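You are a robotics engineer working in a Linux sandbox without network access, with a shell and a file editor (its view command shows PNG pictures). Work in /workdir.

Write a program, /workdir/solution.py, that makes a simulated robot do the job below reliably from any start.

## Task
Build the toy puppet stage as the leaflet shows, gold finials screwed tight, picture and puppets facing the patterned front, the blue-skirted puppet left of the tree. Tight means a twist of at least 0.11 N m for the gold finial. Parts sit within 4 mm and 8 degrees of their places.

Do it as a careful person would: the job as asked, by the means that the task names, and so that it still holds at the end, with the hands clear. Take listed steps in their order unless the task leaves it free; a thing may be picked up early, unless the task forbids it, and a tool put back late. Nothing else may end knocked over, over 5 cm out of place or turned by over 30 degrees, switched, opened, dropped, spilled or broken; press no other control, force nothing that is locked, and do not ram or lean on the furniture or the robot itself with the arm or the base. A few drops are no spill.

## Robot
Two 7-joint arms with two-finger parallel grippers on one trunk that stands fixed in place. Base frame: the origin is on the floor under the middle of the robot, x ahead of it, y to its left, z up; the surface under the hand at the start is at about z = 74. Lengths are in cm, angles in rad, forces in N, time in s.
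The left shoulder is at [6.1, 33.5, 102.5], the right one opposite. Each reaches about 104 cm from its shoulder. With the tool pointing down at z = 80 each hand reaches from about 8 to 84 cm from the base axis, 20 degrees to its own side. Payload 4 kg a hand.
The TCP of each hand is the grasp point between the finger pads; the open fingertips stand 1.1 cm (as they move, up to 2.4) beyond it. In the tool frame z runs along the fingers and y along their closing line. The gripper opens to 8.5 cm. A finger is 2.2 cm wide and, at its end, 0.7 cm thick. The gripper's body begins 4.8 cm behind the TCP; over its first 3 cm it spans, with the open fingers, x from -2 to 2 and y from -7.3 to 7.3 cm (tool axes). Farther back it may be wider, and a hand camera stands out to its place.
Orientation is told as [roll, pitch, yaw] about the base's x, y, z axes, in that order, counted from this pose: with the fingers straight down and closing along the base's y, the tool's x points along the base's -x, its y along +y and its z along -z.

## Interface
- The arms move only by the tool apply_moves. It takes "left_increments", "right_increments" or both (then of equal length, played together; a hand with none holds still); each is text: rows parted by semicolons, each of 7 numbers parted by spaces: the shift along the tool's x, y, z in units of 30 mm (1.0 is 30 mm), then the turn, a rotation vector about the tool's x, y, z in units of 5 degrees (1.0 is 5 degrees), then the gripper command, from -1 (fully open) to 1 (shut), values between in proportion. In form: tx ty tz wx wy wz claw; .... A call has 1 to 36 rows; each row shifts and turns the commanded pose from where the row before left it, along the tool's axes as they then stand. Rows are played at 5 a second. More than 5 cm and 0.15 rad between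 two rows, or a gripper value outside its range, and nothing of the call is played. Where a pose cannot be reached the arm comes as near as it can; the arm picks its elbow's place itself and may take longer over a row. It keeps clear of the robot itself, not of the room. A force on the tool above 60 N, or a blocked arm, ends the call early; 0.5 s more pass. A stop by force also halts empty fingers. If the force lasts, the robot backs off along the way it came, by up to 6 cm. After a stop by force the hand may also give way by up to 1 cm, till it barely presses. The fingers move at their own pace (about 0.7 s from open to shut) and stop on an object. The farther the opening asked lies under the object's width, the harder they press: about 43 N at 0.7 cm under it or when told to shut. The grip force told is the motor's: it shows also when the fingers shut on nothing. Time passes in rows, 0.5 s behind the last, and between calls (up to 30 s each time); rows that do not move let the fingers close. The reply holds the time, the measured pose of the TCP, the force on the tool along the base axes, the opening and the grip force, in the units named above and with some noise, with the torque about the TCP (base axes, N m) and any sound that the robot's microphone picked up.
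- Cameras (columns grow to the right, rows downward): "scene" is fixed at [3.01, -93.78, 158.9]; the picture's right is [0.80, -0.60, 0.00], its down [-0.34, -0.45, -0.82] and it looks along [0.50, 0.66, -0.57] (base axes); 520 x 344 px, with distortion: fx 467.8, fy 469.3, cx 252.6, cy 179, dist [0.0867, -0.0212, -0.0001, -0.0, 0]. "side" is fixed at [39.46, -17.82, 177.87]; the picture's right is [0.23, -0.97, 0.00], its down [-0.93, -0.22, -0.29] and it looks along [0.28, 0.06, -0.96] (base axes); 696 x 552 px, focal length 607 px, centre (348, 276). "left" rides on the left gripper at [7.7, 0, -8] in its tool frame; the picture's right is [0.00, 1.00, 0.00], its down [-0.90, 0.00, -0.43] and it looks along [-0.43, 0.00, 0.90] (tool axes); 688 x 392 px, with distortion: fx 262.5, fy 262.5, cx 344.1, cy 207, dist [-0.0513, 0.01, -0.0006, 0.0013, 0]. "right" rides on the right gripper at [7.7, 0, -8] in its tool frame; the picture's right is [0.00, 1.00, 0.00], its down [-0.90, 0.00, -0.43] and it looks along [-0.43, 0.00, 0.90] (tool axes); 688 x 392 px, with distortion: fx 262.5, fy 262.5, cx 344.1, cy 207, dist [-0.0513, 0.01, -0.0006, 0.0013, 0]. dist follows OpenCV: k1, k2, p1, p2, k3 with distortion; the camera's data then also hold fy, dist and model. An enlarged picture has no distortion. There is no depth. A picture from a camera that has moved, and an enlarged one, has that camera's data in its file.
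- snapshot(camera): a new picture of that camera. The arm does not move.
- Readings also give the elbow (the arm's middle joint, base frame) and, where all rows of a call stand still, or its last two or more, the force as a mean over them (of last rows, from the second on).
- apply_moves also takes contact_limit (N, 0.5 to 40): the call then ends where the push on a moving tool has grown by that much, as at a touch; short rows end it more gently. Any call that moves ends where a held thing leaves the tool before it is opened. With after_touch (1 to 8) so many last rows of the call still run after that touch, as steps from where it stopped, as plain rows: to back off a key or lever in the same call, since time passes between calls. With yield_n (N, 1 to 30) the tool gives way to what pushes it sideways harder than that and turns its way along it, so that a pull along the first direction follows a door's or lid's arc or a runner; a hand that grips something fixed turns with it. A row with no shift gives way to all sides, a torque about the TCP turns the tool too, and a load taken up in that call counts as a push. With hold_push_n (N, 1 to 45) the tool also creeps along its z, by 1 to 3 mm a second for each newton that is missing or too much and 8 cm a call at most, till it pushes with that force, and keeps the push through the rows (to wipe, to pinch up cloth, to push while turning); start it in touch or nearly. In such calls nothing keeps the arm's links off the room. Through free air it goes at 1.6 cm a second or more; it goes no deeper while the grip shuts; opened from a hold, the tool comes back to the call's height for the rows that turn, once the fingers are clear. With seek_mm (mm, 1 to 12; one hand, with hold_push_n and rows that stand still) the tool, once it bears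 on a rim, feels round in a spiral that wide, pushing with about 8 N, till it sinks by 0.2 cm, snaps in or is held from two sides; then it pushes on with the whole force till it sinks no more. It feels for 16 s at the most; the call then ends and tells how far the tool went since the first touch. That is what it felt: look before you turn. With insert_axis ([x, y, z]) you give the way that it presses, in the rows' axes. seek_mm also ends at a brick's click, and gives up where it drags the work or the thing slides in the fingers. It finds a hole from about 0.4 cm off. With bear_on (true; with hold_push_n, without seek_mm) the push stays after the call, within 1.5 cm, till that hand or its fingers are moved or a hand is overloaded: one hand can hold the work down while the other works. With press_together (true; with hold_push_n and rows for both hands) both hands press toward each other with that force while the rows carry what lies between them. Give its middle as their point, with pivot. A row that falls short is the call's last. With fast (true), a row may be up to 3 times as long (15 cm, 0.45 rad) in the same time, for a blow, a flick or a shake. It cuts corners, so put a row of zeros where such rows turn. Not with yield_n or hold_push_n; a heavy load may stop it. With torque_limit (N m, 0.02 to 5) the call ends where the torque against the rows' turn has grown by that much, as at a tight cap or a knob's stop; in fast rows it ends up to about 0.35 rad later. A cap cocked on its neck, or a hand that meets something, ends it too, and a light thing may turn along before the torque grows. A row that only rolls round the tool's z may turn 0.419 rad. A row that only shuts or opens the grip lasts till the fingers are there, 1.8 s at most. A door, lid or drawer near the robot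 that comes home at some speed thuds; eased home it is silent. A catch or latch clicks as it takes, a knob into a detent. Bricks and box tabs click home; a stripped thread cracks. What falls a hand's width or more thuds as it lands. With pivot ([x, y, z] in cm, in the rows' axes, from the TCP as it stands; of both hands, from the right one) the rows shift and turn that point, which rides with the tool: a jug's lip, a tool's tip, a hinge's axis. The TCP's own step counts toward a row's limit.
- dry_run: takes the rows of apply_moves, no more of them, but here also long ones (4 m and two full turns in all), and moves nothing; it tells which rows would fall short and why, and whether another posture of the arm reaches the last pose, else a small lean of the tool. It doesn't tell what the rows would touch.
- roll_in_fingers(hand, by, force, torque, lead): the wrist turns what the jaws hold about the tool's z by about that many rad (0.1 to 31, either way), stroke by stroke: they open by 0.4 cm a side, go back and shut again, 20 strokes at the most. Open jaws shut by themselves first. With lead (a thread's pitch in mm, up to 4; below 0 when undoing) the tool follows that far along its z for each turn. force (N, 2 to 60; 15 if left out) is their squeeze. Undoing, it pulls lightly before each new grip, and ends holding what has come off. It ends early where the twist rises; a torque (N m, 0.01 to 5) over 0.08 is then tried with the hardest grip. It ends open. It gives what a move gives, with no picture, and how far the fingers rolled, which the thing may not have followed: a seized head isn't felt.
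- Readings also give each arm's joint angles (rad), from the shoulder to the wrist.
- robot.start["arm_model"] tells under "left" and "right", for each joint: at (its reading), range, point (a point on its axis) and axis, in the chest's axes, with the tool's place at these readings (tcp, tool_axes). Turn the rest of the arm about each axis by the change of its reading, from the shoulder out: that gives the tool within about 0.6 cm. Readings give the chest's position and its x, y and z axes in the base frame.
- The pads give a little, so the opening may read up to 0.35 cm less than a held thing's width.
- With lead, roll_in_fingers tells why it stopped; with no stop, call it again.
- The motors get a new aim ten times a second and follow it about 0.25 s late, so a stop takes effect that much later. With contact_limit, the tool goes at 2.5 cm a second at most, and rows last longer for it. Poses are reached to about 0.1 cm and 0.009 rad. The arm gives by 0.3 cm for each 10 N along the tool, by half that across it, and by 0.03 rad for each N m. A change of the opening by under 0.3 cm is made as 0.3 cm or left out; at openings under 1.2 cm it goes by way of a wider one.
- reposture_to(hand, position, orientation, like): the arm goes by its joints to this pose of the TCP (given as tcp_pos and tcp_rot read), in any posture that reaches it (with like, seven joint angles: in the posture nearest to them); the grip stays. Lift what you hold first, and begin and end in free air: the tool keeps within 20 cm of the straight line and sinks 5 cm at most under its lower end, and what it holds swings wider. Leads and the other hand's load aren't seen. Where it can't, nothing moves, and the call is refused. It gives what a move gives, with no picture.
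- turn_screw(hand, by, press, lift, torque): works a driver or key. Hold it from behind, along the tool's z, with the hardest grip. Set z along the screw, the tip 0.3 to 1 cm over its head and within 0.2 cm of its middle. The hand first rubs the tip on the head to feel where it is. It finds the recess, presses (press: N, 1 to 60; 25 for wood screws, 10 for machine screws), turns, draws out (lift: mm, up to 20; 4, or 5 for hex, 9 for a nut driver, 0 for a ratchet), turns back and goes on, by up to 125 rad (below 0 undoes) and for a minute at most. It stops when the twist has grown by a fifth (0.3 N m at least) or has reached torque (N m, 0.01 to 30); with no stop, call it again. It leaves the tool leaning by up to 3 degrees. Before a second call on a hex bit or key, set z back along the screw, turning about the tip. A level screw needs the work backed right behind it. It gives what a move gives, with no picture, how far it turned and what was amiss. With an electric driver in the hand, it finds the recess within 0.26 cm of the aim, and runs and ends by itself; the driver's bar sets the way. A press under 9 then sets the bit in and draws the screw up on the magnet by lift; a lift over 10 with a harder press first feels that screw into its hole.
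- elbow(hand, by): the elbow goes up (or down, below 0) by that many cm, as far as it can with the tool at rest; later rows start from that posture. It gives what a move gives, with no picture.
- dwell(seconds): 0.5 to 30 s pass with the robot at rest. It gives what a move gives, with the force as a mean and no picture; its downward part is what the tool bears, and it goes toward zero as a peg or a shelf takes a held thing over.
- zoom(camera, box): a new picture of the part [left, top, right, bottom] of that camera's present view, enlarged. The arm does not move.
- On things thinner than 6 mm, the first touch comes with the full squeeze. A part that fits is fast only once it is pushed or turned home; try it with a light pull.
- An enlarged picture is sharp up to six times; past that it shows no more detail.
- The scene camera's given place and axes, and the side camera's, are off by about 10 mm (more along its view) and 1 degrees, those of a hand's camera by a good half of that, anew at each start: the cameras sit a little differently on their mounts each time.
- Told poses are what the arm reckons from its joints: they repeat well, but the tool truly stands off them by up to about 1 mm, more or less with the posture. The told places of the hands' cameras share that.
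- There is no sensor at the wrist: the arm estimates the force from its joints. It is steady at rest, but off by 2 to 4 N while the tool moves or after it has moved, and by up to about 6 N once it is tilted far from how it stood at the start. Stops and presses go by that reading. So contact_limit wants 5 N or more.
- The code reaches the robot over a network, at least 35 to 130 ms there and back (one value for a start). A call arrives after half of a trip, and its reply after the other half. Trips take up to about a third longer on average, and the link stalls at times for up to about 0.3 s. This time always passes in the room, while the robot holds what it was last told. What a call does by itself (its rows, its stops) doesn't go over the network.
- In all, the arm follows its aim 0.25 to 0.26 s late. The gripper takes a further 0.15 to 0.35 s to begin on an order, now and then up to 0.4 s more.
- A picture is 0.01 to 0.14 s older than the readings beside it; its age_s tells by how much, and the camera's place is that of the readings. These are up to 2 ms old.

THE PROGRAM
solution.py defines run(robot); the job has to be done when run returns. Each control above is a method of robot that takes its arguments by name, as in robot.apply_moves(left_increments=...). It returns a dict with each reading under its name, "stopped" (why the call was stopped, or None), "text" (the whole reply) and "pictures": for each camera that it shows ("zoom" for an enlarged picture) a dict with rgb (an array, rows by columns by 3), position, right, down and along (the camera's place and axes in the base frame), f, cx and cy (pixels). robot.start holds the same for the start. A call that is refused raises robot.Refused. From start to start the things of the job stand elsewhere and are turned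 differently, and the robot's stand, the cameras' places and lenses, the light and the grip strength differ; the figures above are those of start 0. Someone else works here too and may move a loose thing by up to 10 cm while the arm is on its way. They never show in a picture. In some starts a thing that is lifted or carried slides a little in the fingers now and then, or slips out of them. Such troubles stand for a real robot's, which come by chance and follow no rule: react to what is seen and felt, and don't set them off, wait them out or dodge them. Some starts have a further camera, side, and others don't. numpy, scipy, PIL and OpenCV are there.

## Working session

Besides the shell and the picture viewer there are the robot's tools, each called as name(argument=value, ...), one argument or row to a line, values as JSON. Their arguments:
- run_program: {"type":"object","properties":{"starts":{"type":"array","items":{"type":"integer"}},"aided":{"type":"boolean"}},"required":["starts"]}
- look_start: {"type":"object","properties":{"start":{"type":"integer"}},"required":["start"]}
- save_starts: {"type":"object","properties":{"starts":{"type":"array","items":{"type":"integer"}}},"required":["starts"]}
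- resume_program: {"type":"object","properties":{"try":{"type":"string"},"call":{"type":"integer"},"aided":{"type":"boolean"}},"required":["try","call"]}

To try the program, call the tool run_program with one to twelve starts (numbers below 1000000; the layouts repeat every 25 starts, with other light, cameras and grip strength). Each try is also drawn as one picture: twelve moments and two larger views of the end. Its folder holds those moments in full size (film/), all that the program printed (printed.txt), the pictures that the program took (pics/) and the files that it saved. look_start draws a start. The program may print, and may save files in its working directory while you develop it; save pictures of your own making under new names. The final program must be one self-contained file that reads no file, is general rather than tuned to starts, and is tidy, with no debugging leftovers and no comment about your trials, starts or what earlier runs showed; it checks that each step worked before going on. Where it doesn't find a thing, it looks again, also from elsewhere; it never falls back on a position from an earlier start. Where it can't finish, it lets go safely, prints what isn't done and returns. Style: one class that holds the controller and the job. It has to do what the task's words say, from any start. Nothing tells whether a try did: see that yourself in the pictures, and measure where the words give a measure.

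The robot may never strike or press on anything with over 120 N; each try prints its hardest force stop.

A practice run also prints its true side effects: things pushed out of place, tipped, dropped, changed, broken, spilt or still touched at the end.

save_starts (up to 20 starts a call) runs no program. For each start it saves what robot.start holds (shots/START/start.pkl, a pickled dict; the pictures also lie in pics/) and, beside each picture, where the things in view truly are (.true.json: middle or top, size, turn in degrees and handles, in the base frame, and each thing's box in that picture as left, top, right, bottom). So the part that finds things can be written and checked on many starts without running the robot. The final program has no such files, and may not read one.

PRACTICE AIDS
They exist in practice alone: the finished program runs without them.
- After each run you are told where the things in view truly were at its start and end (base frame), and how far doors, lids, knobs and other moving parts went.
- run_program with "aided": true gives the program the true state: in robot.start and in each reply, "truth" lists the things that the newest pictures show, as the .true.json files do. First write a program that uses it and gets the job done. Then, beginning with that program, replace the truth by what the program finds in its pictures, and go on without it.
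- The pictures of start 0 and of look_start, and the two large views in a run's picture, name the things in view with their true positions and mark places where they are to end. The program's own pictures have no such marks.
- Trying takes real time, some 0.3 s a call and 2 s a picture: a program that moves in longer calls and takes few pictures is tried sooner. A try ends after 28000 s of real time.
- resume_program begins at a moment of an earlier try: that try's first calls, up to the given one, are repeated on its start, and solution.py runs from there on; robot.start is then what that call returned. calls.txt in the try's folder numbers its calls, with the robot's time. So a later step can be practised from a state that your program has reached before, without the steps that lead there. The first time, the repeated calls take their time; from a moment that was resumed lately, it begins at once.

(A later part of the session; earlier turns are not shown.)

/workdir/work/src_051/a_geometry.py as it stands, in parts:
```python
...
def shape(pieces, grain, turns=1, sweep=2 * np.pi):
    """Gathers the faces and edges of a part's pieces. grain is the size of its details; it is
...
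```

```bash
cd /workdir/runs/051_start738; grep -v "^ *[0-9]* *[0-9.]* *\(fit/\|trial/\)" log.txt | cut -c1-250 | awk '$1>=586 && $1<=975' | grep -v "park\|watch\|unwind"
```

```text
586  808.6    set_jaws left 0.00 -> 1.40 [0.0, -0.9, 1.9]
587  810.6   DROP left trestle at row 11
588  815.1   forget left trestle
588  815.1  TROUBLE the left trestle slipped out of the fingers call<call<drive<travel<install<persist
588  815.1  recover 
588  815.1   retreat left
589  816.3    set_jaws left 0.70 -> 0.80 [0.1, 0.3, 0.5]
590  819.4   retreat right
593  824.2   TRUTH black trestle [65.0, 9.7, 74.7] -140.0 90
602  824.2   forget right trestle
612  824.2   find 
612  824.2   find 
616  829.2    rummage right trestle
616  829.2     guesses right trestle 0.97 0.74 (50.9 -21.7 171) | 0.65 0.39 (64.2 8.3 3) | 0.63 0.34 (64.5 8.4 89) | 0.59 0.48 (70.0 13.7 -163) | 0.56 0.42 (70.7 15.0 14) | 0.54 0.42 (71.8 15.0 -177) | 0.51 0.39 (66.4 10.4 31) | 0.39 0.29 (75.1 16.9 
616  829.2      close_views right trestle
622  840.0     examine right trestle views 617-622 n 130 no  -3.0 0.41 0.58 t149 | -5.1 0.37 0.56 t66 | -10.3 0.33 0.54 t140
622  840.0      close_views right trestle
628  858.9     examine right trestle views 623-628 n 84 FOUND  err [ 0.15 -0.1  -0.07] yaw 3 tilt 90/90 43.5 0.79 1.34 t90 | -6.3 0.39 0.76 t116 | -23.4 0.22 0.38 t90
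628  858.9    rummage left trestle
628  858.9     guesses left trestle 1.06 0.64 (50.2 -15.8 84) | 0.89 0.71 (50.9 -22.0 171) | 0.83 0.70 (52.0 -11.5 169) | 0.75 0.52 (50.0 -10.5 78) | 0.63 0.48 (52.8 -4.9 -6) | 0.52 0.50 (52.1 -10.4 5) | 0.51 0.39 (60.1 -6.6 124) | 0.44 0.40 (59.9 -6
628  858.9      close_views left trestle
635  880.1     examine left trestle views 629-635 n 130 no  -2.3 0.38 0.68 t109 | -3.0 0.37 0.71 t100 | -4.4 0.33 0.66 t114
635  880.1      close_views left trestle
641  897.8     examine left trestle views 636-641 n 130 no  -3.7 0.39 0.71 t89 | -7.4 0.33 0.57 t90 | -8.0 0.30 0.64 t110
641  897.8      close_views left trestle
645  915.2     examine left trestle views 642-645 n 130 no  -1.0 0.42 0.70 t104 | -3.5 0.33 0.61 t90 | -6.0 0.23 0.49 t101
650  940.4    rummage left trestle
650  940.4     guesses left trestle 0.80 0.71 (50.7 -10.5 86) | 0.80 0.63 (60.0 -7.0 -102) | 0.77 0.66 (50.3 -12.7 77) | 0.46 0.28 (59.6 -5.6 -102) | 0.44 0.30 (56.3 -3.4 -13) | 0.38 0.27 (61.8 -3.7 -139) | 0.27 0.14 (58.7 -2.7 175) | 0.27 0.29 (59.0
650  940.4      close_views left trestle
654  949.9     examine left trestle views 651-654 n 130 no  1.7 0.50 0.72 t90 | -0.0 0.45 0.62 t90 | -1.5 0.41 0.63 t89
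654  949.9      close_views left trestle
662  974.7     examine left trestle views 655-662 n 130 no  -0.2 0.45 0.73 t90 | -8.1 0.30 0.48 t91 | -9.3 0.31 0.52 t90
666  991.7    rummage left trestle
666  991.7     guesses left trestle 0.91 0.42 (55.9 -6.2 73) | 0.78 0.32 (53.0 -7.1 164) | 0.66 0.48 (57.5 -6.5 -1) | 0.66 0.29 (75.8 5.0 163) | 0.65 0.46 (75.1 3.5 41) | 0.59 0.38 (53.6 -6.3 -0) | 0.43 0.28 (76.1 5.0 34) | 0.32 0.19 (59.2 -6.2 5) | 
666  991.7      close_views left trestle
673 1007.5     examine left trestle views 667-673 n 130 no  0.5 0.47 0.59 t88 | -0.6 0.44 0.74 t90 | -3.0 0.26 0.50 t62
673 1007.5      close_views left trestle
679 1026.1     examine left trestle views 674-679 n 130 no  -13.1 0.16 0.24 t63 | -15.6 0.18 0.27 t139 | -15.7 0.17 0.27 t115
681 1026.1    rummage left trestle
681 1026.1     guesses left trestle 0.90 0.51 (55.9 -5.4 -5) | 0.84 0.45 (58.1 -3.5 85) | 0.82 0.51 (59.7 -2.2 169) | 0.77 0.41 (55.8 -7.0 92) | 0.69 0.32 (55.2 -6.6 -130) | 0.64 0.47 (60.4 -2.4 24) | 0.54 0.36 (60.6 -0.8 157) | 0.53 0.24 (54.4 -4.7 
681 1026.1      close_views left trestle
689 1052.2     examine left trestle views 682-689 n 130 no  -0.9 0.43 0.66 t85 | -2.1 0.40 0.65 t98 | -3.2 0.39 0.58 t89
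689 1052.2      close_views left trestle
695 1072.2     examine left trestle views 690-695 n 130 no  -0.0 0.45 0.54 t76 | -2.5 0.32 0.44 t88 | -3.7 0.29 0.40 t88
695 1072.2  install left trestle
695 1072.2  TROUBLE not found: left trestle need<install<persist
695 1072.2  recover 
695 1072.2   retreat left
695 1072.2   retreat right
730 1112.4   find 
730 1112.4   find 
734 1117.2    rummage left trestle
734 1117.2     guesses left trestle 1.00 0.80 (50.0 -18.5 -99) | 0.90 0.63 (50.3 -14.9 85) | 0.87 0.38 (39.4 -16.2 -76) | 0.84 0.65 (50.5 -22.5 159) | 0.84 0.52 (50.5 -9.6 77) | 0.83 0.72 (52.0 -11.2 171) | 0.50 0.46 (60.2 -6.1 -61) | 0.41 0.32 (59.6
734 1117.2      close_views left trestle
743 1141.7     examine left trestle views 735-743 n 130 no  -2.2 0.41 0.65 t88 | -4.6 0.37 0.58 t90 | -9.3 0.29 0.58 t122
743 1141.7      close_views left trestle
752 1161.8     examine left trestle views 744-752 n 130 no  -2.5 0.39 0.70 t87 | -4.0 0.39 0.66 t93 | -7.1 0.33 0.71 t78
752 1161.8      close_views left trestle
760 1178.3     examine left trestle views 753-760 n 130 no  1.6 0.49 0.76 t87 | 0.0 0.45 0.69 t91 | -0.8 0.43 0.89 t123
764 1199.1    rummage left trestle
764 1199.1     guesses left trestle 1.07 0.60 (50.7 -10.7 -95) | 0.97 0.50 (49.0 -11.1 180) | 0.88 0.48 (51.9 -13.6 175) | 0.88 0.60 (56.3 -6.2 73) | 0.74 0.41 (47.4 -7.2 -77) | 0.72 0.48 (59.4 -3.7 -175) | 0.62 0.32 (57.8 -3.8 -93) | 0.60 0.23 (48.1
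764 1199.1      close_views left trestle
768 1212.6     examine left trestle views 765-768 n 130 no  2.6 0.55 0.80 t89 | 0.7 0.48 0.70 t90 | -4.3 0.32 0.55 t91
768 1212.6      close_views left trestle
776 1227.4     examine left trestle views 769-776 n 130 no  -1.4 0.38 0.58 t95 | -2.0 0.36 0.53 t97 | -8.0 0.25 0.54 t106
776 1227.4      close_views left trestle
782 1245.3     examine left trestle views 777-782 n 130 no  1.5 0.52 0.68 t89 | -0.2 0.45 0.56 t89 | -4.0 0.24 0.51 t117
790 1276.5    rummage left trestle
790 1276.5     guesses left trestle 0.86 0.68 (49.8 -18.4 85) | 0.82 0.67 (50.6 -11.4 89) | 0.79 0.61 (50.7 -11.4 -97) | 0.77 0.59 (51.1 -7.7 -98) | 0.61 0.57 (52.3 -9.3 171) | 0.46 0.49 (56.0 -5.9 63) | 0.41 0.36 (59.0 -5.3 177) | 0.28 0.21 (70.0 24
790 1276.5      close_views left trestle
798 1296.6     examine left trestle views 791-798 n 130 no  0.4 0.46 0.70 t95 | -1.9 0.39 0.67 t114 | -6.4 0.32 0.57 t102
798 1296.6      close_views left trestle
805 1316.9     examine left trestle views 799-805 n 130 no  1.3 0.48 0.91 t120 | -0.2 0.45 0.86 t112 | -0.4 0.44 0.69 t88
809 1330.3    rummage left trestle
809 1330.3     guesses left trestle 0.97 0.58 (52.1 -11.7 176) | 0.94 0.58 (51.0 -8.9 -97) | 0.88 0.40 (49.1 -18.7 70) | 0.87 0.55 (52.0 -11.6 -3) | 0.85 0.60 (50.1 -17.3 -103) | 0.76 0.37 (50.0 -13.3 79) | 0.38 0.19 (56.8 -6.4 144) | 0.37 0.19 (56.3
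809 1330.3      close_views left trestle
817 1351.3     examine left trestle views 810-817 n 130 no  -3.2 0.39 0.65 t89 | -3.9 0.38 0.64 t90 | -9.1 0.30 0.49 t77
817 1351.3      close_views left trestle
823 1371.3     examine left trestle views 818-823 n 130 no  -2.8 0.40 0.64 t92 | -9.3 0.32 0.64 t85 | -9.6 0.30 0.50 t89
823 1371.3      close_views left trestle
830 1393.3     examine left trestle views 824-830 n 130 no  1.9 0.49 0.84 t104 | -0.2 0.44 0.73 t94 | -4.0 0.37 0.74 t47
830 1393.3  install left trestle
830 1393.3  TROUBLE not found: left trestle need<install<persist
830 1393.3  recover 
830 1393.3   retreat left
830 1393.3   retreat right
852 1407.9   find 
852 1407.9   find 
856 1413.1    rummage left trestle
856 1413.1     guesses left trestle 1.10 0.78 (50.0 -18.8 -98) | 0.94 0.63 (49.9 -12.9 85) | 0.91 0.41 (39.3 -12.7 -116) | 0.89 0.70 (50.8 -22.3 168) | 0.86 0.69 (51.9 -12.3 169) | 0.73 0.68 (57.5 -6.3 72) | 0.54 0.46 (55.9 -5.2 -4) | 0.51 0.40 (50.1
856 1413.1      close_views left trestle
860 1426.1     examine left trestle views 857-860 n 116 no  1.8 0.54 0.71 t90 | 1.1 0.49 0.68 t90 | -1.8 0.22 0.35 t90
860 1426.1      close_views left trestle
866 1445.4     examine left trestle views 861-866 n 130 no  -0.3 0.44 0.55 t92 | -4.5 0.32 0.62 t119 | -7.7 0.26 0.49 t126
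866 1445.4      close_views left trestle
872 1468.6     examine left trestle views 867-872 n 130 no  -2.8 0.38 0.60 t92 | -3.6 0.36 0.55 t101 | -5.6 0.33 0.49 t88
877 1497.5    rummage left trestle
877 1497.5     guesses left trestle 0.92 0.78 (49.9 -18.3 87) | 0.83 0.66 (49.8 -17.8 88) | 0.79 0.62 (50.7 -8.8 77) | 0.60 0.40 (72.7 16.0 -158) | 0.58 0.60 (52.4 -6.0 81) | 0.52 0.35 (68.0 11.0 49) | 0.47 0.47 (51.1 -15.3 162) | 0.46 0.34 (71.6 13.
877 1497.5      close_views left trestle
883 1508.3     examine left trestle views 878-883 n 130 no  -1.6 0.41 0.62 t91 | -3.8 0.38 0.67 t97 | -5.6 0.35 0.68 t88
883 1508.3      close_views left trestle
890 1530.2     examine left trestle views 884-890 n 130 no  -2.0 0.39 0.60 t85 | -2.7 0.41 0.73 t74 | -4.6 0.34 0.59 t90
890 1530.2      close_views left trestle
897 1553.6     examine left trestle views 891-897 n 130 no  -2.5 0.38 0.64 t80 | -3.5 0.36 0.58 t70 | -4.0 0.36 0.68 t73
902 1578.1    rummage left trestle
902 1578.1     guesses left trestle 0.70 0.52 (68.6 10.0 87) | 0.60 0.38 (69.1 14.6 6) | 0.59 0.31 (50.5 -28.9 92) | 0.55 0.46 (69.8 13.5 100) | 0.33 0.24 (68.2 6.0 -63) | 0.32 0.30 (63.0 -5.3 171) | 0.31 0.18 (77.3 5.5 -151) | 0.24 0.25 (74.1 3.5 12
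902 1578.1      close_views left trestle
909 1595.9     examine left trestle views 903-909 n 130 FOUND  err [-0.72 -0.19  1.6 ] yaw -5 tilt 151/28 27.3 0.77 1.32 t90 | 5.1 0.51 0.84 t151 | 4.1 0.51 0.72 t90
909 1595.9  install left trestle
909 1595.9   pick left trestle
909 1595.9    choose_grip left trestle left passing True gap 0.70 cost 2.0 at [0.  0.  0.9] z [ 0.   -0.03  1.  ] x [-0.  1.  0.]
916 1630.5    set_jaws left 0.00 -> 4.40 [1.2, 0.3, 2.4]
917 1631.9   hand_over left left trestle
929 1654.7    set_jaws right 0.00 -> 1.40 [-0.4, 2.2, -0.5]
929 1654.7    release left
930 1655.9     set_jaws left 5.80 -> 5.80 [0.9, -0.9, -0.5]
939 1688.8   enter right left trestle
946 1697.7    measure right left trestle tips-mouths [[0.04, 0.06, 3.91]] part [-3.76  9.26  5.61] [-0.   0.   0.1] force [-0.9, 0.2, 0.6]
956 1709.8    measure right left trestle tips-mouths [[0.01, 0.02, 0.42]] part [-3.77  9.23  2.12] [-0.1  0.4 -0.3] force [1.0, -0.5, 2.1]
961 1714.0    measure right left trestle tips-mouths [[0.07, -0.09, -0.53]] part [-3.72  9.11  1.17] [-0.   0.2 -0.4] force [0.7, 0.3, 1.7]
961 1714.0   lower right left trestle
963 1717.9      > apply_moves stopped in row 6 (right hand): touch [] ('right', [1.2, 1.2, 2.1])
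965 1717.9    measure right left trestle tips-mouths [[-0.03, 0.03, -1.34]] part [-3.82  9.23  0.36] [-0.   0.4  0.1] force [1.2, 1.2, 2.1]
967 1721.1      > apply_moves stopped in row 5 (right hand): touch [] ('right', [1.2, 1.9, 2.0])
969 1721.1    measure right left trestle tips-mouths [[0.01, 0.04, -1.34]] part [-3.8   9.23  0.36] [ 0.2 -0.1  0.1] force [1.2, 1.9, 2.0]
971 1724.4      > apply_moves stopped in row 5 (right hand): touch [] ('right', [1.1, 0.9, 2.2])
973 1724.4    measure right left trestle tips-mouths [[0.08, -0.04, -1.35]] part [-3.72  9.16  0.35] [-0.   0.3 -0.3] force [1.1, 0.9, 2.2]
973 1724.4  TROUBLE the left trestle would not go home lower<install<persist
973 1724.4  recover 
973 1724.4   retreat left
973 1724.4   retreat right
```

```bash
cd /workdir/runs/051_start737; ls o4[3-9]* o5[0-6]*; grep "fit/" log.txt | awk '$1>=500 && $1<=570' | cut -c1-200; grep -n "trestle" /workdir/work/src/b_kit.py; sed -n '/def trestle/,/^$/p' /workdir/work/src/b_kit.py
```

```text
o467_spot_left_trestle.jpg
o469_spot_left_trestle.jpg
o477_confirm_right_finial.jpg
o479_confirm_left_finial.jpg
o481_confirm_trunk.jpg
o483_confirm_leaflet.jpg
o485_confirm_floor.jpg
o487_confirm_post_holder.jpg
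o489_confirm_figure_holder.jpg
o502_spot_left_trestle.jpg
o504_spot_left_trestle.jpg
o514_spot_left_trestle.jpg
o517_spot_left_trestle.jpg
o533_measure_left_trestle.jpg
o542_measure_left_trestle.jpg
o549_measure_left_trestle.jpg
o554_measure_left_trestle.jpg
o559_measure_left_trestle.jpg
o564_measure_left_trestle.jpg
o569_confirm_right_finial.jpg
502  742.5    fit/spot left trestle: fit 0.44 seen 29 moved [-0.01  0.44 -0.02] [-0.  -0.   0.2] err [0.03 0.37 0.52] yaw -5 tilt 180/0
504  744.7    fit/spot left trestle: fit 0.47 seen 30 moved [-0.03 -0.26 -0.01] [-0.  -0.  -0.2] err [0.   0.11 0.52] yaw -7 tilt 180/0
514  770.7    fit/spot left trestle: fit 0.38 seen 41 moved [ 0.22  0.19 -0.19] [ 0.2 -0.1 -1.4] err [ 0.2   0.66 -0.23] yaw -1 tilt 86/94
517  773.7    fit/spot left trestle: fit 0.37 seen 40 moved [-0.03  0.18  0.12] [ 0.1 -0.   0.2] err [ 0.17  0.85 -0.1 ] yaw -1 tilt 86/94
533  803.0     fit/measure left trestle: fit 0.56 seen 112 moved [-0.05  0.06 -0.37] [-0.1  0.4 -0.4] err [ 0.03 -0.07 -1.4 ] yaw -1 tilt 0/180
533  803.0     fit/measure floor: fit 0.78 seen 155 moved [0.06 0.02 0.07] [-0.3 -0.3  0. ] err [ 0.09 -0.07 -0.01] yaw -0 tilt 0/0
542  812.9     fit/measure left trestle: fit 0.55 seen 112 moved [ 0.01 -0.01 -0.01] [-0.2  0.2 -0.5] err [ 0.13 -0.04 -1.36] yaw -0 tilt 0/179
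542  812.9     fit/measure floor: fit 0.80 seen 120 moved [-0.02 -0.    0.06] [-0.2 -0.2  0. ] err [ 0.07 -0.07 -0.02] yaw -0 tilt 0/0
549  819.1     fit/measure left trestle: fit 0.57 seen 59 moved [-0.01 -0.01 -0.01] [-0.  -0.3 -0. ] err [ 0.09 -0.02 -1.39] yaw -0 tilt 1/179
549  819.1     fit/measure floor: fit 0.84 seen 88 moved [-0.02  0.03  0.01] [-0.  0. -0.] err [ 0.05 -0.03 -0.01] yaw -0 tilt 0/0
554  823.0     fit/measure left trestle: fit 0.56 seen 57 moved [-0.02 -0.01 -0.01] [ 0.  0. -0.] err [ 0.04 -0.05 -1.44] yaw -0 tilt 0/180
554  823.0     fit/measure floor: fit 0.82 seen 88 moved [-0.02 -0.    0.01] [-0.  0. -0.] err [ 0.03 -0.04 -0.  ] yaw -0 tilt 0/0
559  826.4     fit/measure left trestle: fit 0.57 seen 57 moved [-0.02 -0.01  0.  ] [-0. -0. -0.] err [ 0.04 -0.06 -1.44] yaw -0 tilt 0/180
559  826.4     fit/measure floor: fit 0.82 seen 88 moved [-0.01 -0.01  0.01] [-0.  0. -0.] err [ 0.02 -0.04  0.  ] yaw -0 tilt 0/0
564  829.7     fit/measure left trestle: fit 0.55 seen 57 moved [-0.01  0.   -0.  ] [-0.  0. -0.] err [ 0.06 -0.1  -1.43] yaw -0 tilt 0/180
564  829.7     fit/measure floor: fit 0.82 seen 87 moved [-0.   -0.    0.01] [-0.  0. -0.] err [ 0.02 -0.04  0.01] yaw -0 tilt 0/0
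569  845.7   fit/confirm right finial: fit 0.71 seen 8 moved [-0.03 -0.   -0.  ] [ 0.  -0.  -0.3] err [ 0.09  0.   -0.15] yaw 74 tilt 0/0
570  845.7   fit/confirm left finial: fit 0.70 seen 8 moved [-0.04 -0.02 -0.  ] [ 0.   0.  -0.6] err [ 0.07  0.02 -0.15] yaw -51 tilt 0/0
68:def trestle_shape():
121:    "gable": gable_shape(), "finial": finial_shape(), "trestle": trestle_shape(),
def trestle_shape():
    horns = [block(sorted((side * 0.95, side * 2.2)), 0.7, (0, 4.2)) for side in SIDES]
    caps = [block(sorted((side * (0.95 - FILM), side * (2.2 + FILM))), 0.7 + FILM,
                  (3.75, 4.2 + FILM)) for side in SIDES]
    return shape([piece("black", block(2.2, 0.7, (0, 2.4)), rounding=ROUND),
                  piece("wood", block(1, 0.5, (-1.7, 0)))]
                 + [piece("black", horn, rounding=ROUND) for horn in horns]
                 + [piece("gold", cap, rounding=ROUND) for cap in caps], 0.35, turns=16)
```

```bash
cd /workdir/runs/051_start737; python - <<'EOF'
import cv2,numpy as np
ims=[cv2.imread(f) for f in ('o504_spot_left_trestle.jpg','o542_measure_left_trestle.jpg')]
W=1300; ims=[cv2.resize(i,(W,int(i.shape[0]*W/i.shape[1]))) if i.shape[1]>W else np.pad(i,((0,0),(0,W-i.shape[1]),(0,0))) for i in ims]
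cv2.imwrite('/workdir/work/m.png',np.vstack(ims))
EOF
```

```text
(no output)
```

View /workdir/work/m.png

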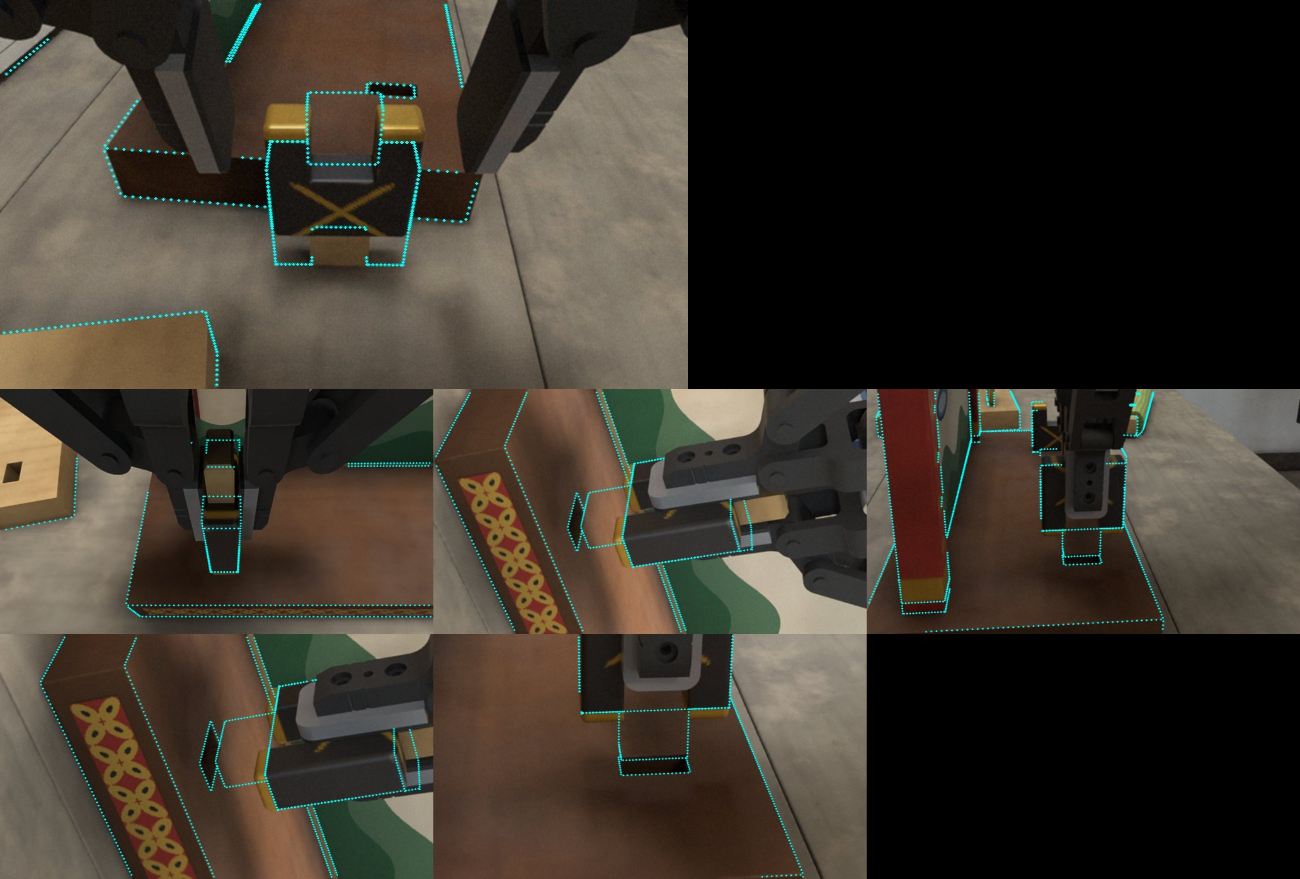

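```bash
cd /workdir/runs/051_start734; grep -v "^ *[0-9]* *[0-9.]* *\(fit/confirm\|trial/\)" log.txt | cut -c1-230 | awk '$1>=751 && $1<=935' | grep -v "park\|watch\|unwind\|find\|retreat\|close_views\|guesses"; echo; cd ../051_start741;  grep -v "^ *[0-9]* *[0-9.]* *\(fit/confirm\|trial/\)" log.txt | cut -c1-230 | awk '($1>=59 && $1<=190) || ($1>=676 && $1<=750)' | grep -v "park\|watch\|unwind\|find\|retreat\|close_views\|guesses"
```

```text
751 1000.5   forget blue puppet
751 1000.5     > apply_moves  ['heard: thud'] ('right', [-0.9, -0.3, -1.6])
751 1000.5  TROUBLE the blue puppet slipped out of the fingers call<call<drive<travel<install<persist
751 1000.5  recover 
752 1001.9    set_jaws right 0.70 -> 0.81 [-1.0, -0.3, -1.6]
757 1017.6   TRUTH blue-skirted little puppet [56.7, -48.2, 75.2] 10.0 92
774 1021.4    rummage blue puppet
780 1044.8     examine blue puppet views 775-780 n 130 FOUND  err [-0.05 -0.18  0.06] yaw -46 tilt 92/92 28.6 0.73 1.15 t92 | 20.4 0.65 1.02 t92 | 15.4 0.61 0.95 t92
780 1044.8  install blue puppet
780 1044.8   pick blue puppet
780 1044.8    FORCED no grip
780 1044.8    FORCED no grip
780 1044.8    drag blue puppet
780 1044.8     choose_drag blue puppet right at [ 56.7 -49.1  80.6] z [ 0.  0. -1.] shift [-7.  0.  0.]
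782 1064.8     fit/spot blue puppet: fit 0.69 seen 38 moved [-0.03 -0.02 -0.  ] [-0.   0.  -0.5] err [-0.08 -0.2   0.05] yaw -47 tilt 92/92
784 1066.7     fit/spot blue puppet: fit 0.68 seen 37 moved [ 0.04  0.   -0.01] [-0.   0.  -0.1] err [-0.04 -0.2   0.05] yaw -47 tilt 92/92
787 1071.4     forget blue puppet
790 1081.1  TROUBLE no grip suited the blue puppet pick<install<persist
790 1081.1  recover 
791 1082.3    set_jaws right 0.70 -> 0.81 [0.8, -2.4, -0.7]
812 1092.9    rummage blue puppet
818 1117.8     examine blue puppet views 813-818 n 130 FOUND  err [-0.1  -0.11  0.05] yaw -47 tilt 92/92 28.3 0.72 1.14 t92 | 20.3 0.65 1.02 t92 | 14.9 0.60 0.95 t92
818 1117.8  install blue puppet
818 1117.8   pick blue puppet
818 1117.8    choose_grip blue puppet None
818 1117.8    choose_grip blue puppet None
818 1117.8    drag blue puppet
818 1117.8     choose_drag blue puppet right at [ 56.6 -49.2  80.6] z [-0.  0. -1.] shift [-7.  0.  0.]
820 1147.7     fit/spot blue puppet: fit 0.69 seen 38 moved [ 0.01  0.03 -0.01] [-0.   0.  -0.5] err [-0.09 -0.08  0.05] yaw -47 tilt 92/92
822 1149.7     fit/spot blue puppet: fit 0.69 seen 38 moved [ 0.   -0.01 -0.01] [-0.  0. -0.] err [-0.09 -0.09  0.04] yaw -47 tilt 92/92
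824 1153.3     forget blue puppet
827 1162.8  TROUBLE no grip suited the blue puppet pick<install<persist
827 1162.8  recover 
828 1164.3    set_jaws right 0.70 -> 0.81 [0.4, 0.3, 0.9]
849 1175.3    rummage blue puppet
855 1199.0     examine blue puppet views 850-855 n 130 FOUND  err [-0.11 -0.11  0.04] yaw -46 tilt 92/92 32.1 0.72 1.13 t92 | 23.3 0.66 1.00 t91 | 16.4 0.60 0.96 t92
855 1199.0  install blue puppet
855 1199.0   pick blue puppet
855 1199.0    choose_grip blue puppet None
855 1199.0    choose_grip blue puppet None
855 1199.0    drag blue puppet
855 1199.0     choose_drag blue puppet right at [ 56.6 -49.2  80.6] z [-0.  0. -1.] shift [-7.  0.  0.]
870 1247.0     fit/spot blue puppet: fit 0.65 seen 36 moved [-0.09 -0.05 -0.01] [-0.   0.  -0.7] err [-0.2  -0.16  0.03] yaw -46 tilt 92/92
872 1249.0     fit/spot blue puppet: fit 0.63 seen 29 moved [-0.06  0.03 -0.01] [-0.  -0.   0.2] err [-0.26 -0.13  0.02] yaw -46 tilt 92/92
876 1254.6     forget blue puppet
879 1264.3  TROUBLE no grip suited the blue puppet pick<install<persist
879 1264.3  recover 
880 1265.5    set_jaws right 0.70 -> 0.81 [-1.1, 0.8, -2.1]
901 1279.0    rummage blue puppet
907 1303.3     examine blue puppet views 902-907 n 130 FOUND  err [-0.05 -0.19  0.05] yaw -46 tilt 92/92 34.3 0.73 1.15 t91 | 24.2 0.65 1.03 t91 | 17.2 0.60 0.99 t92
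907 1303.3  install blue puppet
907 1303.3   pick blue puppet
907 1303.3    choose_grip blue puppet None
907 1303.3    choose_grip blue puppet None
907 1303.3    drag blue puppet
907 1303.3     choose_drag blue puppet right at [ 56.5 -49.1  80.6] z [-0.  0. -1.] shift [-7.  0.  0.]
922 1353.9     fit/spot blue puppet: fit 0.65 seen 36 moved [-0.07 -0.   -0.01] [-0.   0.  -0.7] err [-0.12 -0.19  0.04] yaw -47 tilt 92/92
924 1355.8     fit/spot blue puppet: fit 0.62 seen 29 moved [-0.05 -0.   -0.01] [-0.  -0.   0.1] err [-0.17 -0.19  0.03] yaw -46 tilt 92/92
927 1361.2     forget blue puppet
930 1370.7  TROUBLE no grip suited the blue puppet pick<install<persist
930 1370.7  RESULT blue puppet False
930 1370.7  withdraw left
931 1373.8  withdraw right
932 1374.9    set_jaws right 0.70 -> 0.81 [1.0, -0.1, -1.9]
934 1380.1  install red puppet
934 1380.1   pick red puppet
934 1380.1    choose_grip red puppet right passing False gap 1.20 cost 0.0 at [0.  0.  7.8] z [ 0.  0. -1.] x [-1.  0.  0.]

 59  100.7   forget right post
 59  100.7  TROUBLE the right post slipped out of the fingers call<call<drive<travel<install<persist
 59  100.7  recover 
 60  101.8    set_jaws left 0.70 -> 0.81 [0.3, -0.7, -2.1]
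 64  109.7   TRUTH grooved stage post [78.2, -4.7, 75.0] 131.0 90
 85  114.2    rummage right post
 91  137.5     examine right post views 86-91 n 116 FOUND  err [-0.05  0.12  0.02] yaw -57 tilt 90/90 64.4 0.79 1.38 t90 | 47.0 0.70 1.21 t90 | 38.2 0.75 1.34 t90
 91  137.5  install right post
 91  137.5   pick right post
 91  137.5    FORCED no grip
 91  137.5    FORCED no grip
 91  137.5    drag right post
 91  137.5     choose_drag right post right at [77.4 -5.8 79.6] z [ 0.3   0.48 -0.83] shift [2.7 6.5 0. ]
 93  155.7     fit/spot right post: fit 0.75 seen 54 moved [-0.08  0.01 -0.  ] [-0.  -0.  -0.4] err [-0.13  0.14  0.02] yaw -57 tilt 90/90
 95  157.6     fit/spot right post: fit 0.76 seen 41 moved [-0.02 -0.01 -0.  ] [-0.   0.   0.1] err [-0.15  0.12  0.01] yaw -57 tilt 90/90
 97  161.1     forget right post
 98  163.6       > apply_moves stopped in row 10 (right hand): touch [] ('right', [-0.6, 0.8, 4.3])
 99  165.0       > apply_moves stopped in row 4 (right hand): touch [] ('right', [0.4, 0.9, 4.2])
101  171.9  TROUBLE no grip suited the right post pick<install<persist
101  171.9  recover 
102  173.1    set_jaws right 0.70 -> 0.81 [-0.2, 2.6, 1.7]
107  183.2   TRUTH grooved stage post [79.9, -0.9, 75.0] 74.0 90
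128  187.6    rummage right post
134  213.6     examine right post views 129-134 n 110 FOUND  err [-0.09  0.16  0.04] yaw 0 tilt 90/90 88.7 0.81 1.51 t90 | 65.6 0.72 1.31 t90 | 60.8 0.81 1.49 t90
134  213.6  install right post
134  213.6   pick right post
134  213.6    choose_grip right post None
134  213.6    choose_grip right post None
134  213.6    drag right post
134  213.6     choose_drag right post right at [79.2 -1.1 79.9] z [ 0.26  0.14 -0.96] shift [-2.7 -6.5  0. ]
136  246.2     fit/spot right post: fit 0.85 seen 69 moved [ 0.01  0.02 -0.  ] [ 0. -0. -0.] err [-0.08  0.18  0.04] yaw 0 tilt 90/90
138  248.1     fit/spot right post: fit 0.84 seen 61 moved [-0.07 -0.03 -0.  ] [0.  0.  0.1] err [-0.15  0.15  0.04] yaw 0 tilt 90/90
140  251.6     forget right post
143  261.1  TROUBLE no grip suited the right post pick<install<persist
143  261.1  recover 
144  262.3    set_jaws right 0.70 -> 0.81 [-0.4, 0.7, 1.7]
148  272.7   TRUTH grooved stage post [77.5, -7.2, 75.0] 74.0 90
169  277.4    rummage right post
173  298.2       TRUTH green paint tin [96.6, -50.2, 76.5] -99.0 0
175  305.6     examine right post views 170-175 n 118 FOUND  err [-0.08  0.17  0.03] yaw -0 tilt 90/90 66.3 0.83 1.43 t90 | 54.9 0.76 1.26 t90 | 35.9 0.82 1.42 t90
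175  305.6  install right post
175  305.6   pick right post
175  305.6    choose_grip right post None
175  305.6    choose_grip right post None
175  305.6    drag right post
175  305.6     choose_drag right post right at [76.8 -7.4 79.9] z [ 0.26  0.14 -0.96] shift [2.7 6.5 0. ]
178  342.4     fit/spot right post: fit 0.78 seen 69 moved [ 0.01  0.05 -0.  ] [-0.  -0.   0.1] err [-0.07  0.22  0.02] yaw -0 tilt 90/90
180  344.3     fit/spot right post: fit 0.82 seen 65 moved [-0.02 -0.04 -0.  ] [0. 0. 0.] err [-0.09  0.17  0.02] yaw -0 tilt 90/90
182  347.8     forget right post
183  350.3       > apply_moves stopped in row 10 (right hand): touch [] ('right', [-0.1, 0.4, 3.5])
186  358.6  TROUBLE no grip suited the right post pick<install<persist
186  358.6  recover 
187  359.8    set_jaws right 0.70 -> 0.81 [0.6, -0.8, 1.1]
676  958.0   forget red puppet
676  958.0  TROUBLE the red puppet slipped out of the fingers call<call<drive<travel<install<persist
676  958.0  recover 
677  959.2    set_jaws right 0.70 -> 0.81 [0.1, -0.5, 2.5]
682  972.3   TRUTH red-faced little puppet [60.1, -28.5, 77.0] -36.0 85
701  976.2    rummage red puppet
707 1000.5     examine red puppet views 702-707 n 122 FOUND  err [-0.03  0.12 -0.08] yaw -55 tilt 84/85 30.8 0.71 1.17 t84 | 19.0 0.61 1.00 t84 | 5.8 0.50 0.84 t84
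707 1000.5  install red puppet
707 1000.5   pick red puppet
707 1000.5    choose_grip red puppet right passing False gap 0.70 cost 4.0 at [-0.5 -2.6  7. ] z [ 0.19  0.98 -0.1 ] x [0.  0.1 1. ]
709 1020.6    fit/spot red puppet: fit 0.69 seen 34 moved [-0.02  0.01 -0.  ] [ 0.  -0.   0.4] err [-0.05  0.13 -0.08] yaw -55 tilt 84/85
711 1022.6    fit/spot red puppet: fit 0.70 seen 33 moved [ 0.01 -0.03  0.  ] [-0.  -0.   0.1] err [-0.04  0.09 -0.08] yaw -54 tilt 84/85
715 1028.4    set_jaws right 0.00 -> 0.00 [-0.8, -1.0, 5.7]
716 1030.0    set_jaws right 3.25 -> 3.29 [-0.3, -0.1, -0.4]
716 1030.0  TROUBLE the fingers did not close on the red puppet grasp<pick<install<persist
716 1030.0  recover 
717 1031.2    set_jaws right 3.99 -> 4.00 [-0.2, 0.0, -0.4]
738 1038.9  install red puppet
738 1038.9   pick red puppet
738 1038.9    choose_grip red puppet right passing False gap 0.70 cost 4.0 at [-0.5 -2.6  7. ] z [ 0.19  0.98 -0.1 ] x [-0.  -0.1 -1. ]
740 1052.3    fit/spot red puppet: fit 0.68 seen 35 moved [ 0.08 -0.02 -0.01] [-0.   0.  -0.3] err [0.04 0.07 0.01] yaw -59 tilt 84/86
742 1054.2    fit/spot red puppet: fit 0.69 seen 34 moved [-0.04  0.01 -0.01] [-0.   0.  -0.1] err [-0.    0.07  0.  ] yaw -59 tilt 84/86
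745 1059.3    set_jaws right 0.00 -> 0.00 [-2.1, -1.1, 9.0]
746 1060.9    set_jaws right 3.25 -> 3.29 [-0.8, -0.4, 1.0]
746 1060.9  TROUBLE the fingers did not close on the red puppet grasp<pick<install<persist
746 1060.9  recover 
747 1061.9    set_jaws right 3.99 -> 4.00 [-0.7, -0.4, 0.9]
```

```bash
cd /workdir/runs/051_start730; grep -v "^ *[0-9]* *[0-9.]* *\(fit/confirm\|trial/\)" log.txt | cut -c1-230 | awk '($1>=341 && $1<=500) || ($1>=676 && $1<=840) || ($1>=881 && $1<=970)' | grep -v "park\|watch\|unwind\|find\|retreat\|close_views\|guesses\|recover\|install\|FORCED\|forget"; echo; cd ../051_start734;  grep -v "^ *[0-9]* *[0-9.]* *\(fit/confirm\|trial/\)" log.txt | cut -c1-230 | awk '($1>=570 && $1<=700)' | grep -v "park\|watch\|unwind\|find\|retreat\|close_views\|guesses\|recover\|install\|FORCED\|forget"; cd ..; python - <<'EOF'
import cv2,numpy as np,glob
F=['051_start734/o784_spot_blue_puppet.jpg','051_start741/o711_spot_red_puppet.jpg']+sorted(glob.glob('051_start730/o7[6-7]*_spot_tree.jpg'))[-1:]+sorted(glob.glob('051_start734/o65*_spot_tree.jpg'))[-1:]
print(F); ims=[cv2.resize(cv2.imread(f),(688,392)) for f in F]
cv2.imwrite('/workdir/work/m.png',np.vstack([np.hstack(ims[:2]),np.hstack(ims[2:])]))
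EOF
```

```text
342  393.0    set_jaws left 0.70 -> 0.80 [-0.5, -0.2, -0.2]
344  397.3    set_jaws right 3.38 -> 3.40 [2.1, -1.3, -1.1]
348  411.2   TRUTH black trestle [79.6, 4.8, 74.7] -171.0 90
367  415.9    rummage right trestle
373  429.8     examine right trestle views 368-373 n 86 FOUND  err [-0.09 -0.    0.01] yaw 11 tilt 89/90 26.3 0.76 1.19 t89
373  429.8   pick right trestle
373  429.8    drag right trestle
373  429.8     choose_drag right trestle left at [78.7  6.  79. ] z [ 0.31 -0.47 -0.83] shift [4.9 4.9 0. ]
375  439.7     fit/spot right trestle: fit 0.69 seen 34 moved [-0.04 -0.03 -0.01] [-0.  -0.   0.1] err [-0.14 -0.04  0.01] yaw 11 tilt 89/90
377  441.6     fit/spot right trestle: fit 0.70 seen 27 moved [-0.    0.04 -0.  ] [-0.  -0.   0.1] err [-0.14 -0.    0.01] yaw 11 tilt 89/90
380  447.9       > apply_moves stopped in row 10 (left hand): touch [] ('left', [-0.8, 0.8, 1.2])
381  449.4       > apply_moves stopped in row 5 (left hand): touch [] ('left', [-0.8, 1.2, 1.4])
384  457.6    set_jaws left 0.70 -> 0.80 [0.4, 1.0, 1.7]
388  466.3   TRUTH black trestle [83.5, 7.7, 74.7] -160.0 90
407  470.8    rummage right trestle
413  484.5     examine right trestle views 408-413 n 130 FOUND  err [-0.07 -0.05 -0.04] yaw 0 tilt 89/90 28.4 0.78 1.24 t89 | 2.0 0.48 0.67 t90 | -3.3 0.41 0.71 t117
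413  484.5   pick right trestle
413  484.5    choose_grip right trestle None
413  484.5    choose_grip right trestle None
413  484.5    drag right trestle
413  484.5     choose_drag right trestle left at [82.2  8.3 78.9] z [ 0.5  -0.26 -0.83] shift [2.7 6.5 0. ]
415  502.8     fit/spot right trestle: fit 0.72 seen 35 moved [-0.06 -0.05 -0.  ] [-0.  -0.   0.1] err [-0.13 -0.11 -0.04] yaw 0 tilt 89/90
417  504.7     fit/spot right trestle: fit 0.73 seen 26 moved [0. 0. 0.] [ 0.  -0.   0.3] err [-0.13 -0.1  -0.04] yaw 0 tilt 89/90
421  512.0       > apply_moves stopped in row 10 (left hand): touch [] ('left', [0.6, 1.6, 0.3])
422  513.7       > apply_moves stopped in row 5 (left hand): touch [] ('left', [0.1, 1.6, 0.5])
425  521.9    set_jaws left 0.70 -> 0.80 [0.9, 1.4, -0.8]
429  531.0   TRUTH black trestle [86.1, 12.3, 74.7] -161.0 90
448  535.3    rummage right trestle
454  549.3     examine right trestle views 449-454 n 88 FOUND  err [-0.02 -0.09 -0.01] yaw 2 tilt 89/90 31.1 0.77 1.21 t89 | -22.6 0.23 0.49 t89
454  549.3   pick right trestle
454  549.3    choose_grip right trestle left passing False gap 0.70 cost 4.5 at [0.  1.8 3.2] z [ 0.   -0.76 -0.65] x [ 0.   0.7 -0.8]
457  565.5    fit/spot right trestle: fit 0.78 seen 35 moved [-0.08  0.02 -0.  ] [ 0.  -0.   0.5] err [-0.1  -0.07 -0.02] yaw 2 tilt 89/90
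459  567.4    TRUTH black trestle [86.3, 15.2, 74.7] -159.0 90
459  567.4    fit/spot right trestle: fit 0.12 seen 35 moved [ 0.3  -0.37 -0.  ] [ 0.  -0.   0.6] err [ 0.   -3.35 -0.02] yaw 1 tilt 89/90
460  568.8    set_jaws left 6.50 -> 6.48 [0.3, -1.6, -0.4]
483  584.9    rummage right trestle
489  596.5     examine right trestle views 484-489 n 88 FOUND  err [ 0.03  0.   -0.04] yaw 2 tilt 89/90 33.0 0.78 1.25 t89 | -8.8 0.33 0.62 t89
489  596.5   pick right trestle
489  596.5    choose_grip right trestle left passing False gap 0.70 cost 4.1 at [0.  2.  2.8] z [ 0.   -0.86 -0.52] x [ 0.  -0.5  0.9]
491  609.3    fit/spot right trestle: fit 0.80 seen 30 moved [-0.08  0.02 -0.  ] [-0.  -0.   0.5] err [-0.05  0.02 -0.05] yaw 2 tilt 89/90
493  611.3    fit/spot right trestle: fit 0.77 seen 29 moved [-0.03 -0.01  0.  ] [-0.  -0.   0.1] err [-0.08  0.02 -0.05] yaw 2 tilt 89/90
497  617.7    set_jaws left 0.00 -> 4.40 [-0.6, 1.0, 0.0]
676  847.6     > apply_moves  ['heard: thud'] ('right', [1.5, -0.4, -0.4])
677  848.8    set_jaws right 0.70 -> 0.80 [1.6, -0.4, -0.3]
694  879.8   TRUTH leaf-shaped tree [59.4, 3.3, 74.3] -3.0 90
711  884.2    rummage tree
717  894.1     examine tree views 712-717 n 86 FOUND  err [-0.12  0.09  0.04] yaw -0 tilt 90/90 43.9 0.82 1.34 t90 | 3.8 0.48 0.84 t90 | -11.0 0.35 0.64 t78
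717  894.1   pick tree
717  894.1    drag tree
717  894.1     choose_drag tree left at [59.3  3.4 78.6] z [ 0. -0. -1.] shift [-7.  0.  0.]
719  909.4     fit/spot tree: fit 0.82 seen 41 moved [-0.   -0.08 -0.01] [-0.   0.  -0.1] err [-0.13  0.01  0.03] yaw -0 tilt 90/90
721  911.3     fit/spot tree: fit 0.81 seen 33 moved [-0.02  0.09 -0.01] [-0.  -0.  -0.1] err [-0.14  0.1   0.03] yaw -0 tilt 90/90
727  925.9    set_jaws left 0.70 -> 0.80 [1.8, 0.7, 0.7]
744  957.5   TRUTH leaf-shaped tree [54.2, 3.4, 74.3] -4.0 90
761  961.8    rummage tree
767  971.0     examine tree views 762-767 n 110 FOUND  err [-0.15  0.    0.03] yaw 1 tilt 90/90 42.9 0.80 1.32 t90 | 5.3 0.49 0.87 t90 | -8.0 0.37 0.53 t99
767  971.0   pick tree
767  971.0    choose_grip tree left passing False gap 0.70 cost 3.6 at [-2.   0.   2.9] z [ 1.  0. -0.] x [ 0. -0.  1.]
769  985.1    fit/spot tree: fit 0.82 seen 37 moved [0.03 0.03 0.  ] [-0.   0.  -0.2] err [-0.12  0.03  0.04] yaw 0 tilt 90/90
771  987.0    fit/spot tree: fit 0.81 seen 35 moved [-0.02 -0.02  0.  ] [-0. -0. -0.] err [-0.14  0.02  0.04] yaw 0 tilt 90/90
774  992.5    set_jaws left 0.00 -> 0.00 [-0.3, 1.6, 8.5]
775  994.8    set_jaws left 7.00 -> 7.04 [0.6, 0.4, 1.0]
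776  996.0    set_jaws left 7.74 -> 7.72 [0.7, 0.5, 0.9]
795 1004.0   pick tree
795 1004.0    choose_grip tree right passing False gap 0.70 cost 3.8 at [-2.1  0.   3.3] z [ 0.98  0.   -0.18] x [-0.2  0.  -1. ]
798 1021.5    fit/spot tree: fit 0.82 seen 45 moved [0.23 0.1  0.  ] [-0.   0.  -0.2] err [0.13 0.17 0.05] yaw 0 tilt 90/90
800 1023.4    fit/spot tree: fit 0.84 seen 43 moved [0.01 0.07 0.01] [-0.  0.  0.] err [0.14 0.24 0.05] yaw 0 tilt 90/90
805 1031.5    set_jaws right 0.00 -> 0.00 [-2.2, 2.2, 11.0]
806 1033.5    set_jaws right 7.00 -> 7.08 [0.0, 0.5, 1.6]
807 1034.7    set_jaws right 7.78 -> 7.76 [0.0, 0.5, 1.6]
812 1047.9   TRUTH leaf-shaped tree [54.8, 3.3, 74.3] -4.0 90
827 1047.9   pick tree
827 1047.9    choose_grip tree left passing False gap 0.70 cost 4.1 at [-2.1  0.   3.7] z [ 0.94  0.   -0.34] x [ 0.3 -0.   0.9]
829 1058.6    fit/spot tree: fit 0.80 seen 33 moved [ 0.01 -0.09 -0.  ] [ 0.  -0.   0.1] err [-0.09  0.01  0.05] yaw -0 tilt 90/90
831 1060.6    fit/spot tree: fit 0.78 seen 31 moved [-0.04  0.01 -0.  ] [ 0.  -0.   0.3] err [-0.13  0.01  0.05] yaw -0 tilt 90/90
835 1067.2    set_jaws left 0.00 -> 5.44 [-0.9, -0.4, 2.7]
837 1076.2   enter left tree
882 1128.4    set_jaws left 7.78 -> 7.76 [-0.2, -0.7, 0.3]
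884 1132.7    set_jaws right 0.70 -> 0.80 [1.0, -1.0, -0.3]
888 1144.9   TRUTH blue-skirted little puppet [53.1, -24.6, 75.2] -8.0 92
905 1149.3    rummage blue puppet
912 1176.2     examine blue puppet views 906-912 n 130 FOUND  err [0.04 0.02 0.03] yaw 47 tilt 92/92 30.0 0.67 0.97 t92 | 15.7 0.57 0.84 t92 | 7.7 0.50 0.74 t92
912 1176.2   pick blue puppet
912 1176.2    drag blue puppet
912 1176.2     choose_drag blue puppet right at [ 52.6 -25.1  80.6] z [ 0.  0. -1.] shift [-2.7  6.5  0. ]
915 1202.4     fit/spot blue puppet: fit 0.66 seen 38 moved [ 0.11  0.04 -0.  ] [ 0.  -0.  -0.1] err [0.15 0.05 0.03] yaw 47 tilt 92/92
917 1204.4     fit/spot blue puppet: fit 0.68 seen 38 moved [-0.    0.02 -0.  ] [ 0. -0. -0.] err [0.15 0.07 0.02] yaw 47 tilt 92/92
922 1212.9       > apply_moves stopped in row 11 (right hand): touch [] ('right', [1.7, 0.5, 0.3])
926 1222.6    set_jaws right 0.70 -> 0.80 [1.6, -0.3, -0.8]
930 1230.8   TRUTH blue-skirted little puppet [53.5, -23.0, 75.2] -12.0 92
947 1235.1    rummage blue puppet
953 1262.2     examine blue puppet views 948-953 n 130 FOUND  err [ 0.07 -0.03  0.  ] yaw 47 tilt 92/92 29.5 0.67 0.97 t92 | 14.5 0.56 0.84 t92 | 7.4 0.50 0.74 t92
953 1262.2   pick blue puppet
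953 1262.2    choose_grip blue puppet left passing False gap 0.70 cost 2.2 at [-1.3  1.3  7. ] z [ 0.7  -0.7  -0.14] x [ 0.1 -0.1  1. ]
956 1292.0    fit/spot blue puppet: fit 0.68 seen 34 moved [-0.14 -0.21  0.  ] [ 0.  -0.   0.3] err [-0.07 -0.24  0.01] yaw 47 tilt 92/92
958 1294.0    fit/spot blue puppet: fit 0.67 seen 33 moved [-0.01 -0.02  0.  ] [-0.  -0.   0.4] err [-0.08 -0.26  0.01] yaw 47 tilt 92/92
964 1301.9    set_jaws left 0.00 -> 1.92 [0.6, 1.0, 1.1]
966 1308.8   enter left blue puppet

570  756.4     > apply_moves  ['heard: thud'] ('right', [-0.9, 0.1, -2.4])
571  758.0    set_jaws right 0.70 -> 0.81 [-0.7, 1.2, -1.8]
588  787.5   TRUTH leaf-shaped tree [65.4, -30.4, 74.3] -57.0 90
605  791.2    rummage tree
611  804.8     examine tree views 606-611 n 86 FOUND  err [-0.01 -0.03 -0.04] yaw 0 tilt 90/90 44.7 0.82 1.30 t90 | 9.7 0.53 0.86 t91
611  804.8   pick tree
611  804.8    drag tree
611  804.8     choose_drag tree right at [ 65.4 -30.4  78.5] z [-0.  0. -1.] shift [-7.  0.  0.]
613  812.7     fit/spot tree: fit 0.82 seen 39 moved [-0.07  0.07 -0.01] [-0.   0.   0.1] err [-0.08  0.04 -0.06] yaw 0 tilt 90/90
615  814.6     fit/spot tree: fit 0.82 seen 37 moved [-0.01 -0.   -0.01] [-0.   0.   0.1] err [-0.09  0.04 -0.06] yaw 0 tilt 90/90
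622  830.0    set_jaws right 0.70 -> 0.81 [1.1, -0.9, -2.1]
626  837.8   TRUTH leaf-shaped tree [60.5, -30.4, 74.3] -57.0 90
643  841.7    rummage tree
649  851.5     examine tree views 644-649 n 94 FOUND  err [ 0.01 -0.06 -0.07] yaw 0 tilt 90/90 52.6 0.82 1.35 t90 | 13.6 0.55 0.94 t90 | -0.9 0.44 0.72 t92
649  851.5   pick tree
649  851.5    choose_grip tree right passing False gap 0.45 cost 5.8 at [-2.1  0.   3.3] z [ 0.98  0.   -0.17] x [-0.2  0.  -1. ]
651  866.0    fit/spot tree: fit 0.85 seen 45 moved [ 0.01 -0.01  0.  ] [-0.  0.  0.] err [ 0.01 -0.07 -0.07] yaw 0 tilt 90/90
653  867.9    fit/spot tree: fit 0.85 seen 43 moved [ 0.02 -0.01  0.  ] [-0.  0.  0.] err [ 0.03 -0.07 -0.07] yaw 0 tilt 90/90
656  876.9    set_jaws right 0.00 -> 0.44 [0.2, -0.2, 12.7]
657  879.3    set_jaws right 6.50 -> 6.47 [0.4, 1.6, 0.4]
658  880.5    set_jaws right 7.17 -> 7.22 [0.3, 1.2, 0.9]
678  889.4   pick tree
678  889.4    choose_grip tree right passing False gap 0.45 cost 5.6 at [-2.   0.   2.9] z [1. 0. 0.] x [-0.  0.  1.]
680  901.9    fit/spot tree: fit 0.83 seen 36 moved [-0.12 -0.04 -0.  ] [ 0.   0.  -0.1] err [-0.06 -0.05 -0.07] yaw -0 tilt 90/90
682  903.8    fit/spot tree: fit 0.84 seen 39 moved [-0.02 -0.04  0.  ] [-0.  0. -0.] err [-0.07 -0.09 -0.07] yaw -0 tilt 90/90
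685  909.1    set_jaws right 0.00 -> 5.59 [0.0, 0.5, 0.0]
['051_start734/o784_spot_blue_puppet.jpg', '051_start741/o711_spot_red_puppet.jpg', '051_start730/o771_spot_tree.jpg', '051_start734/o653_spot_tree.jpg']
```

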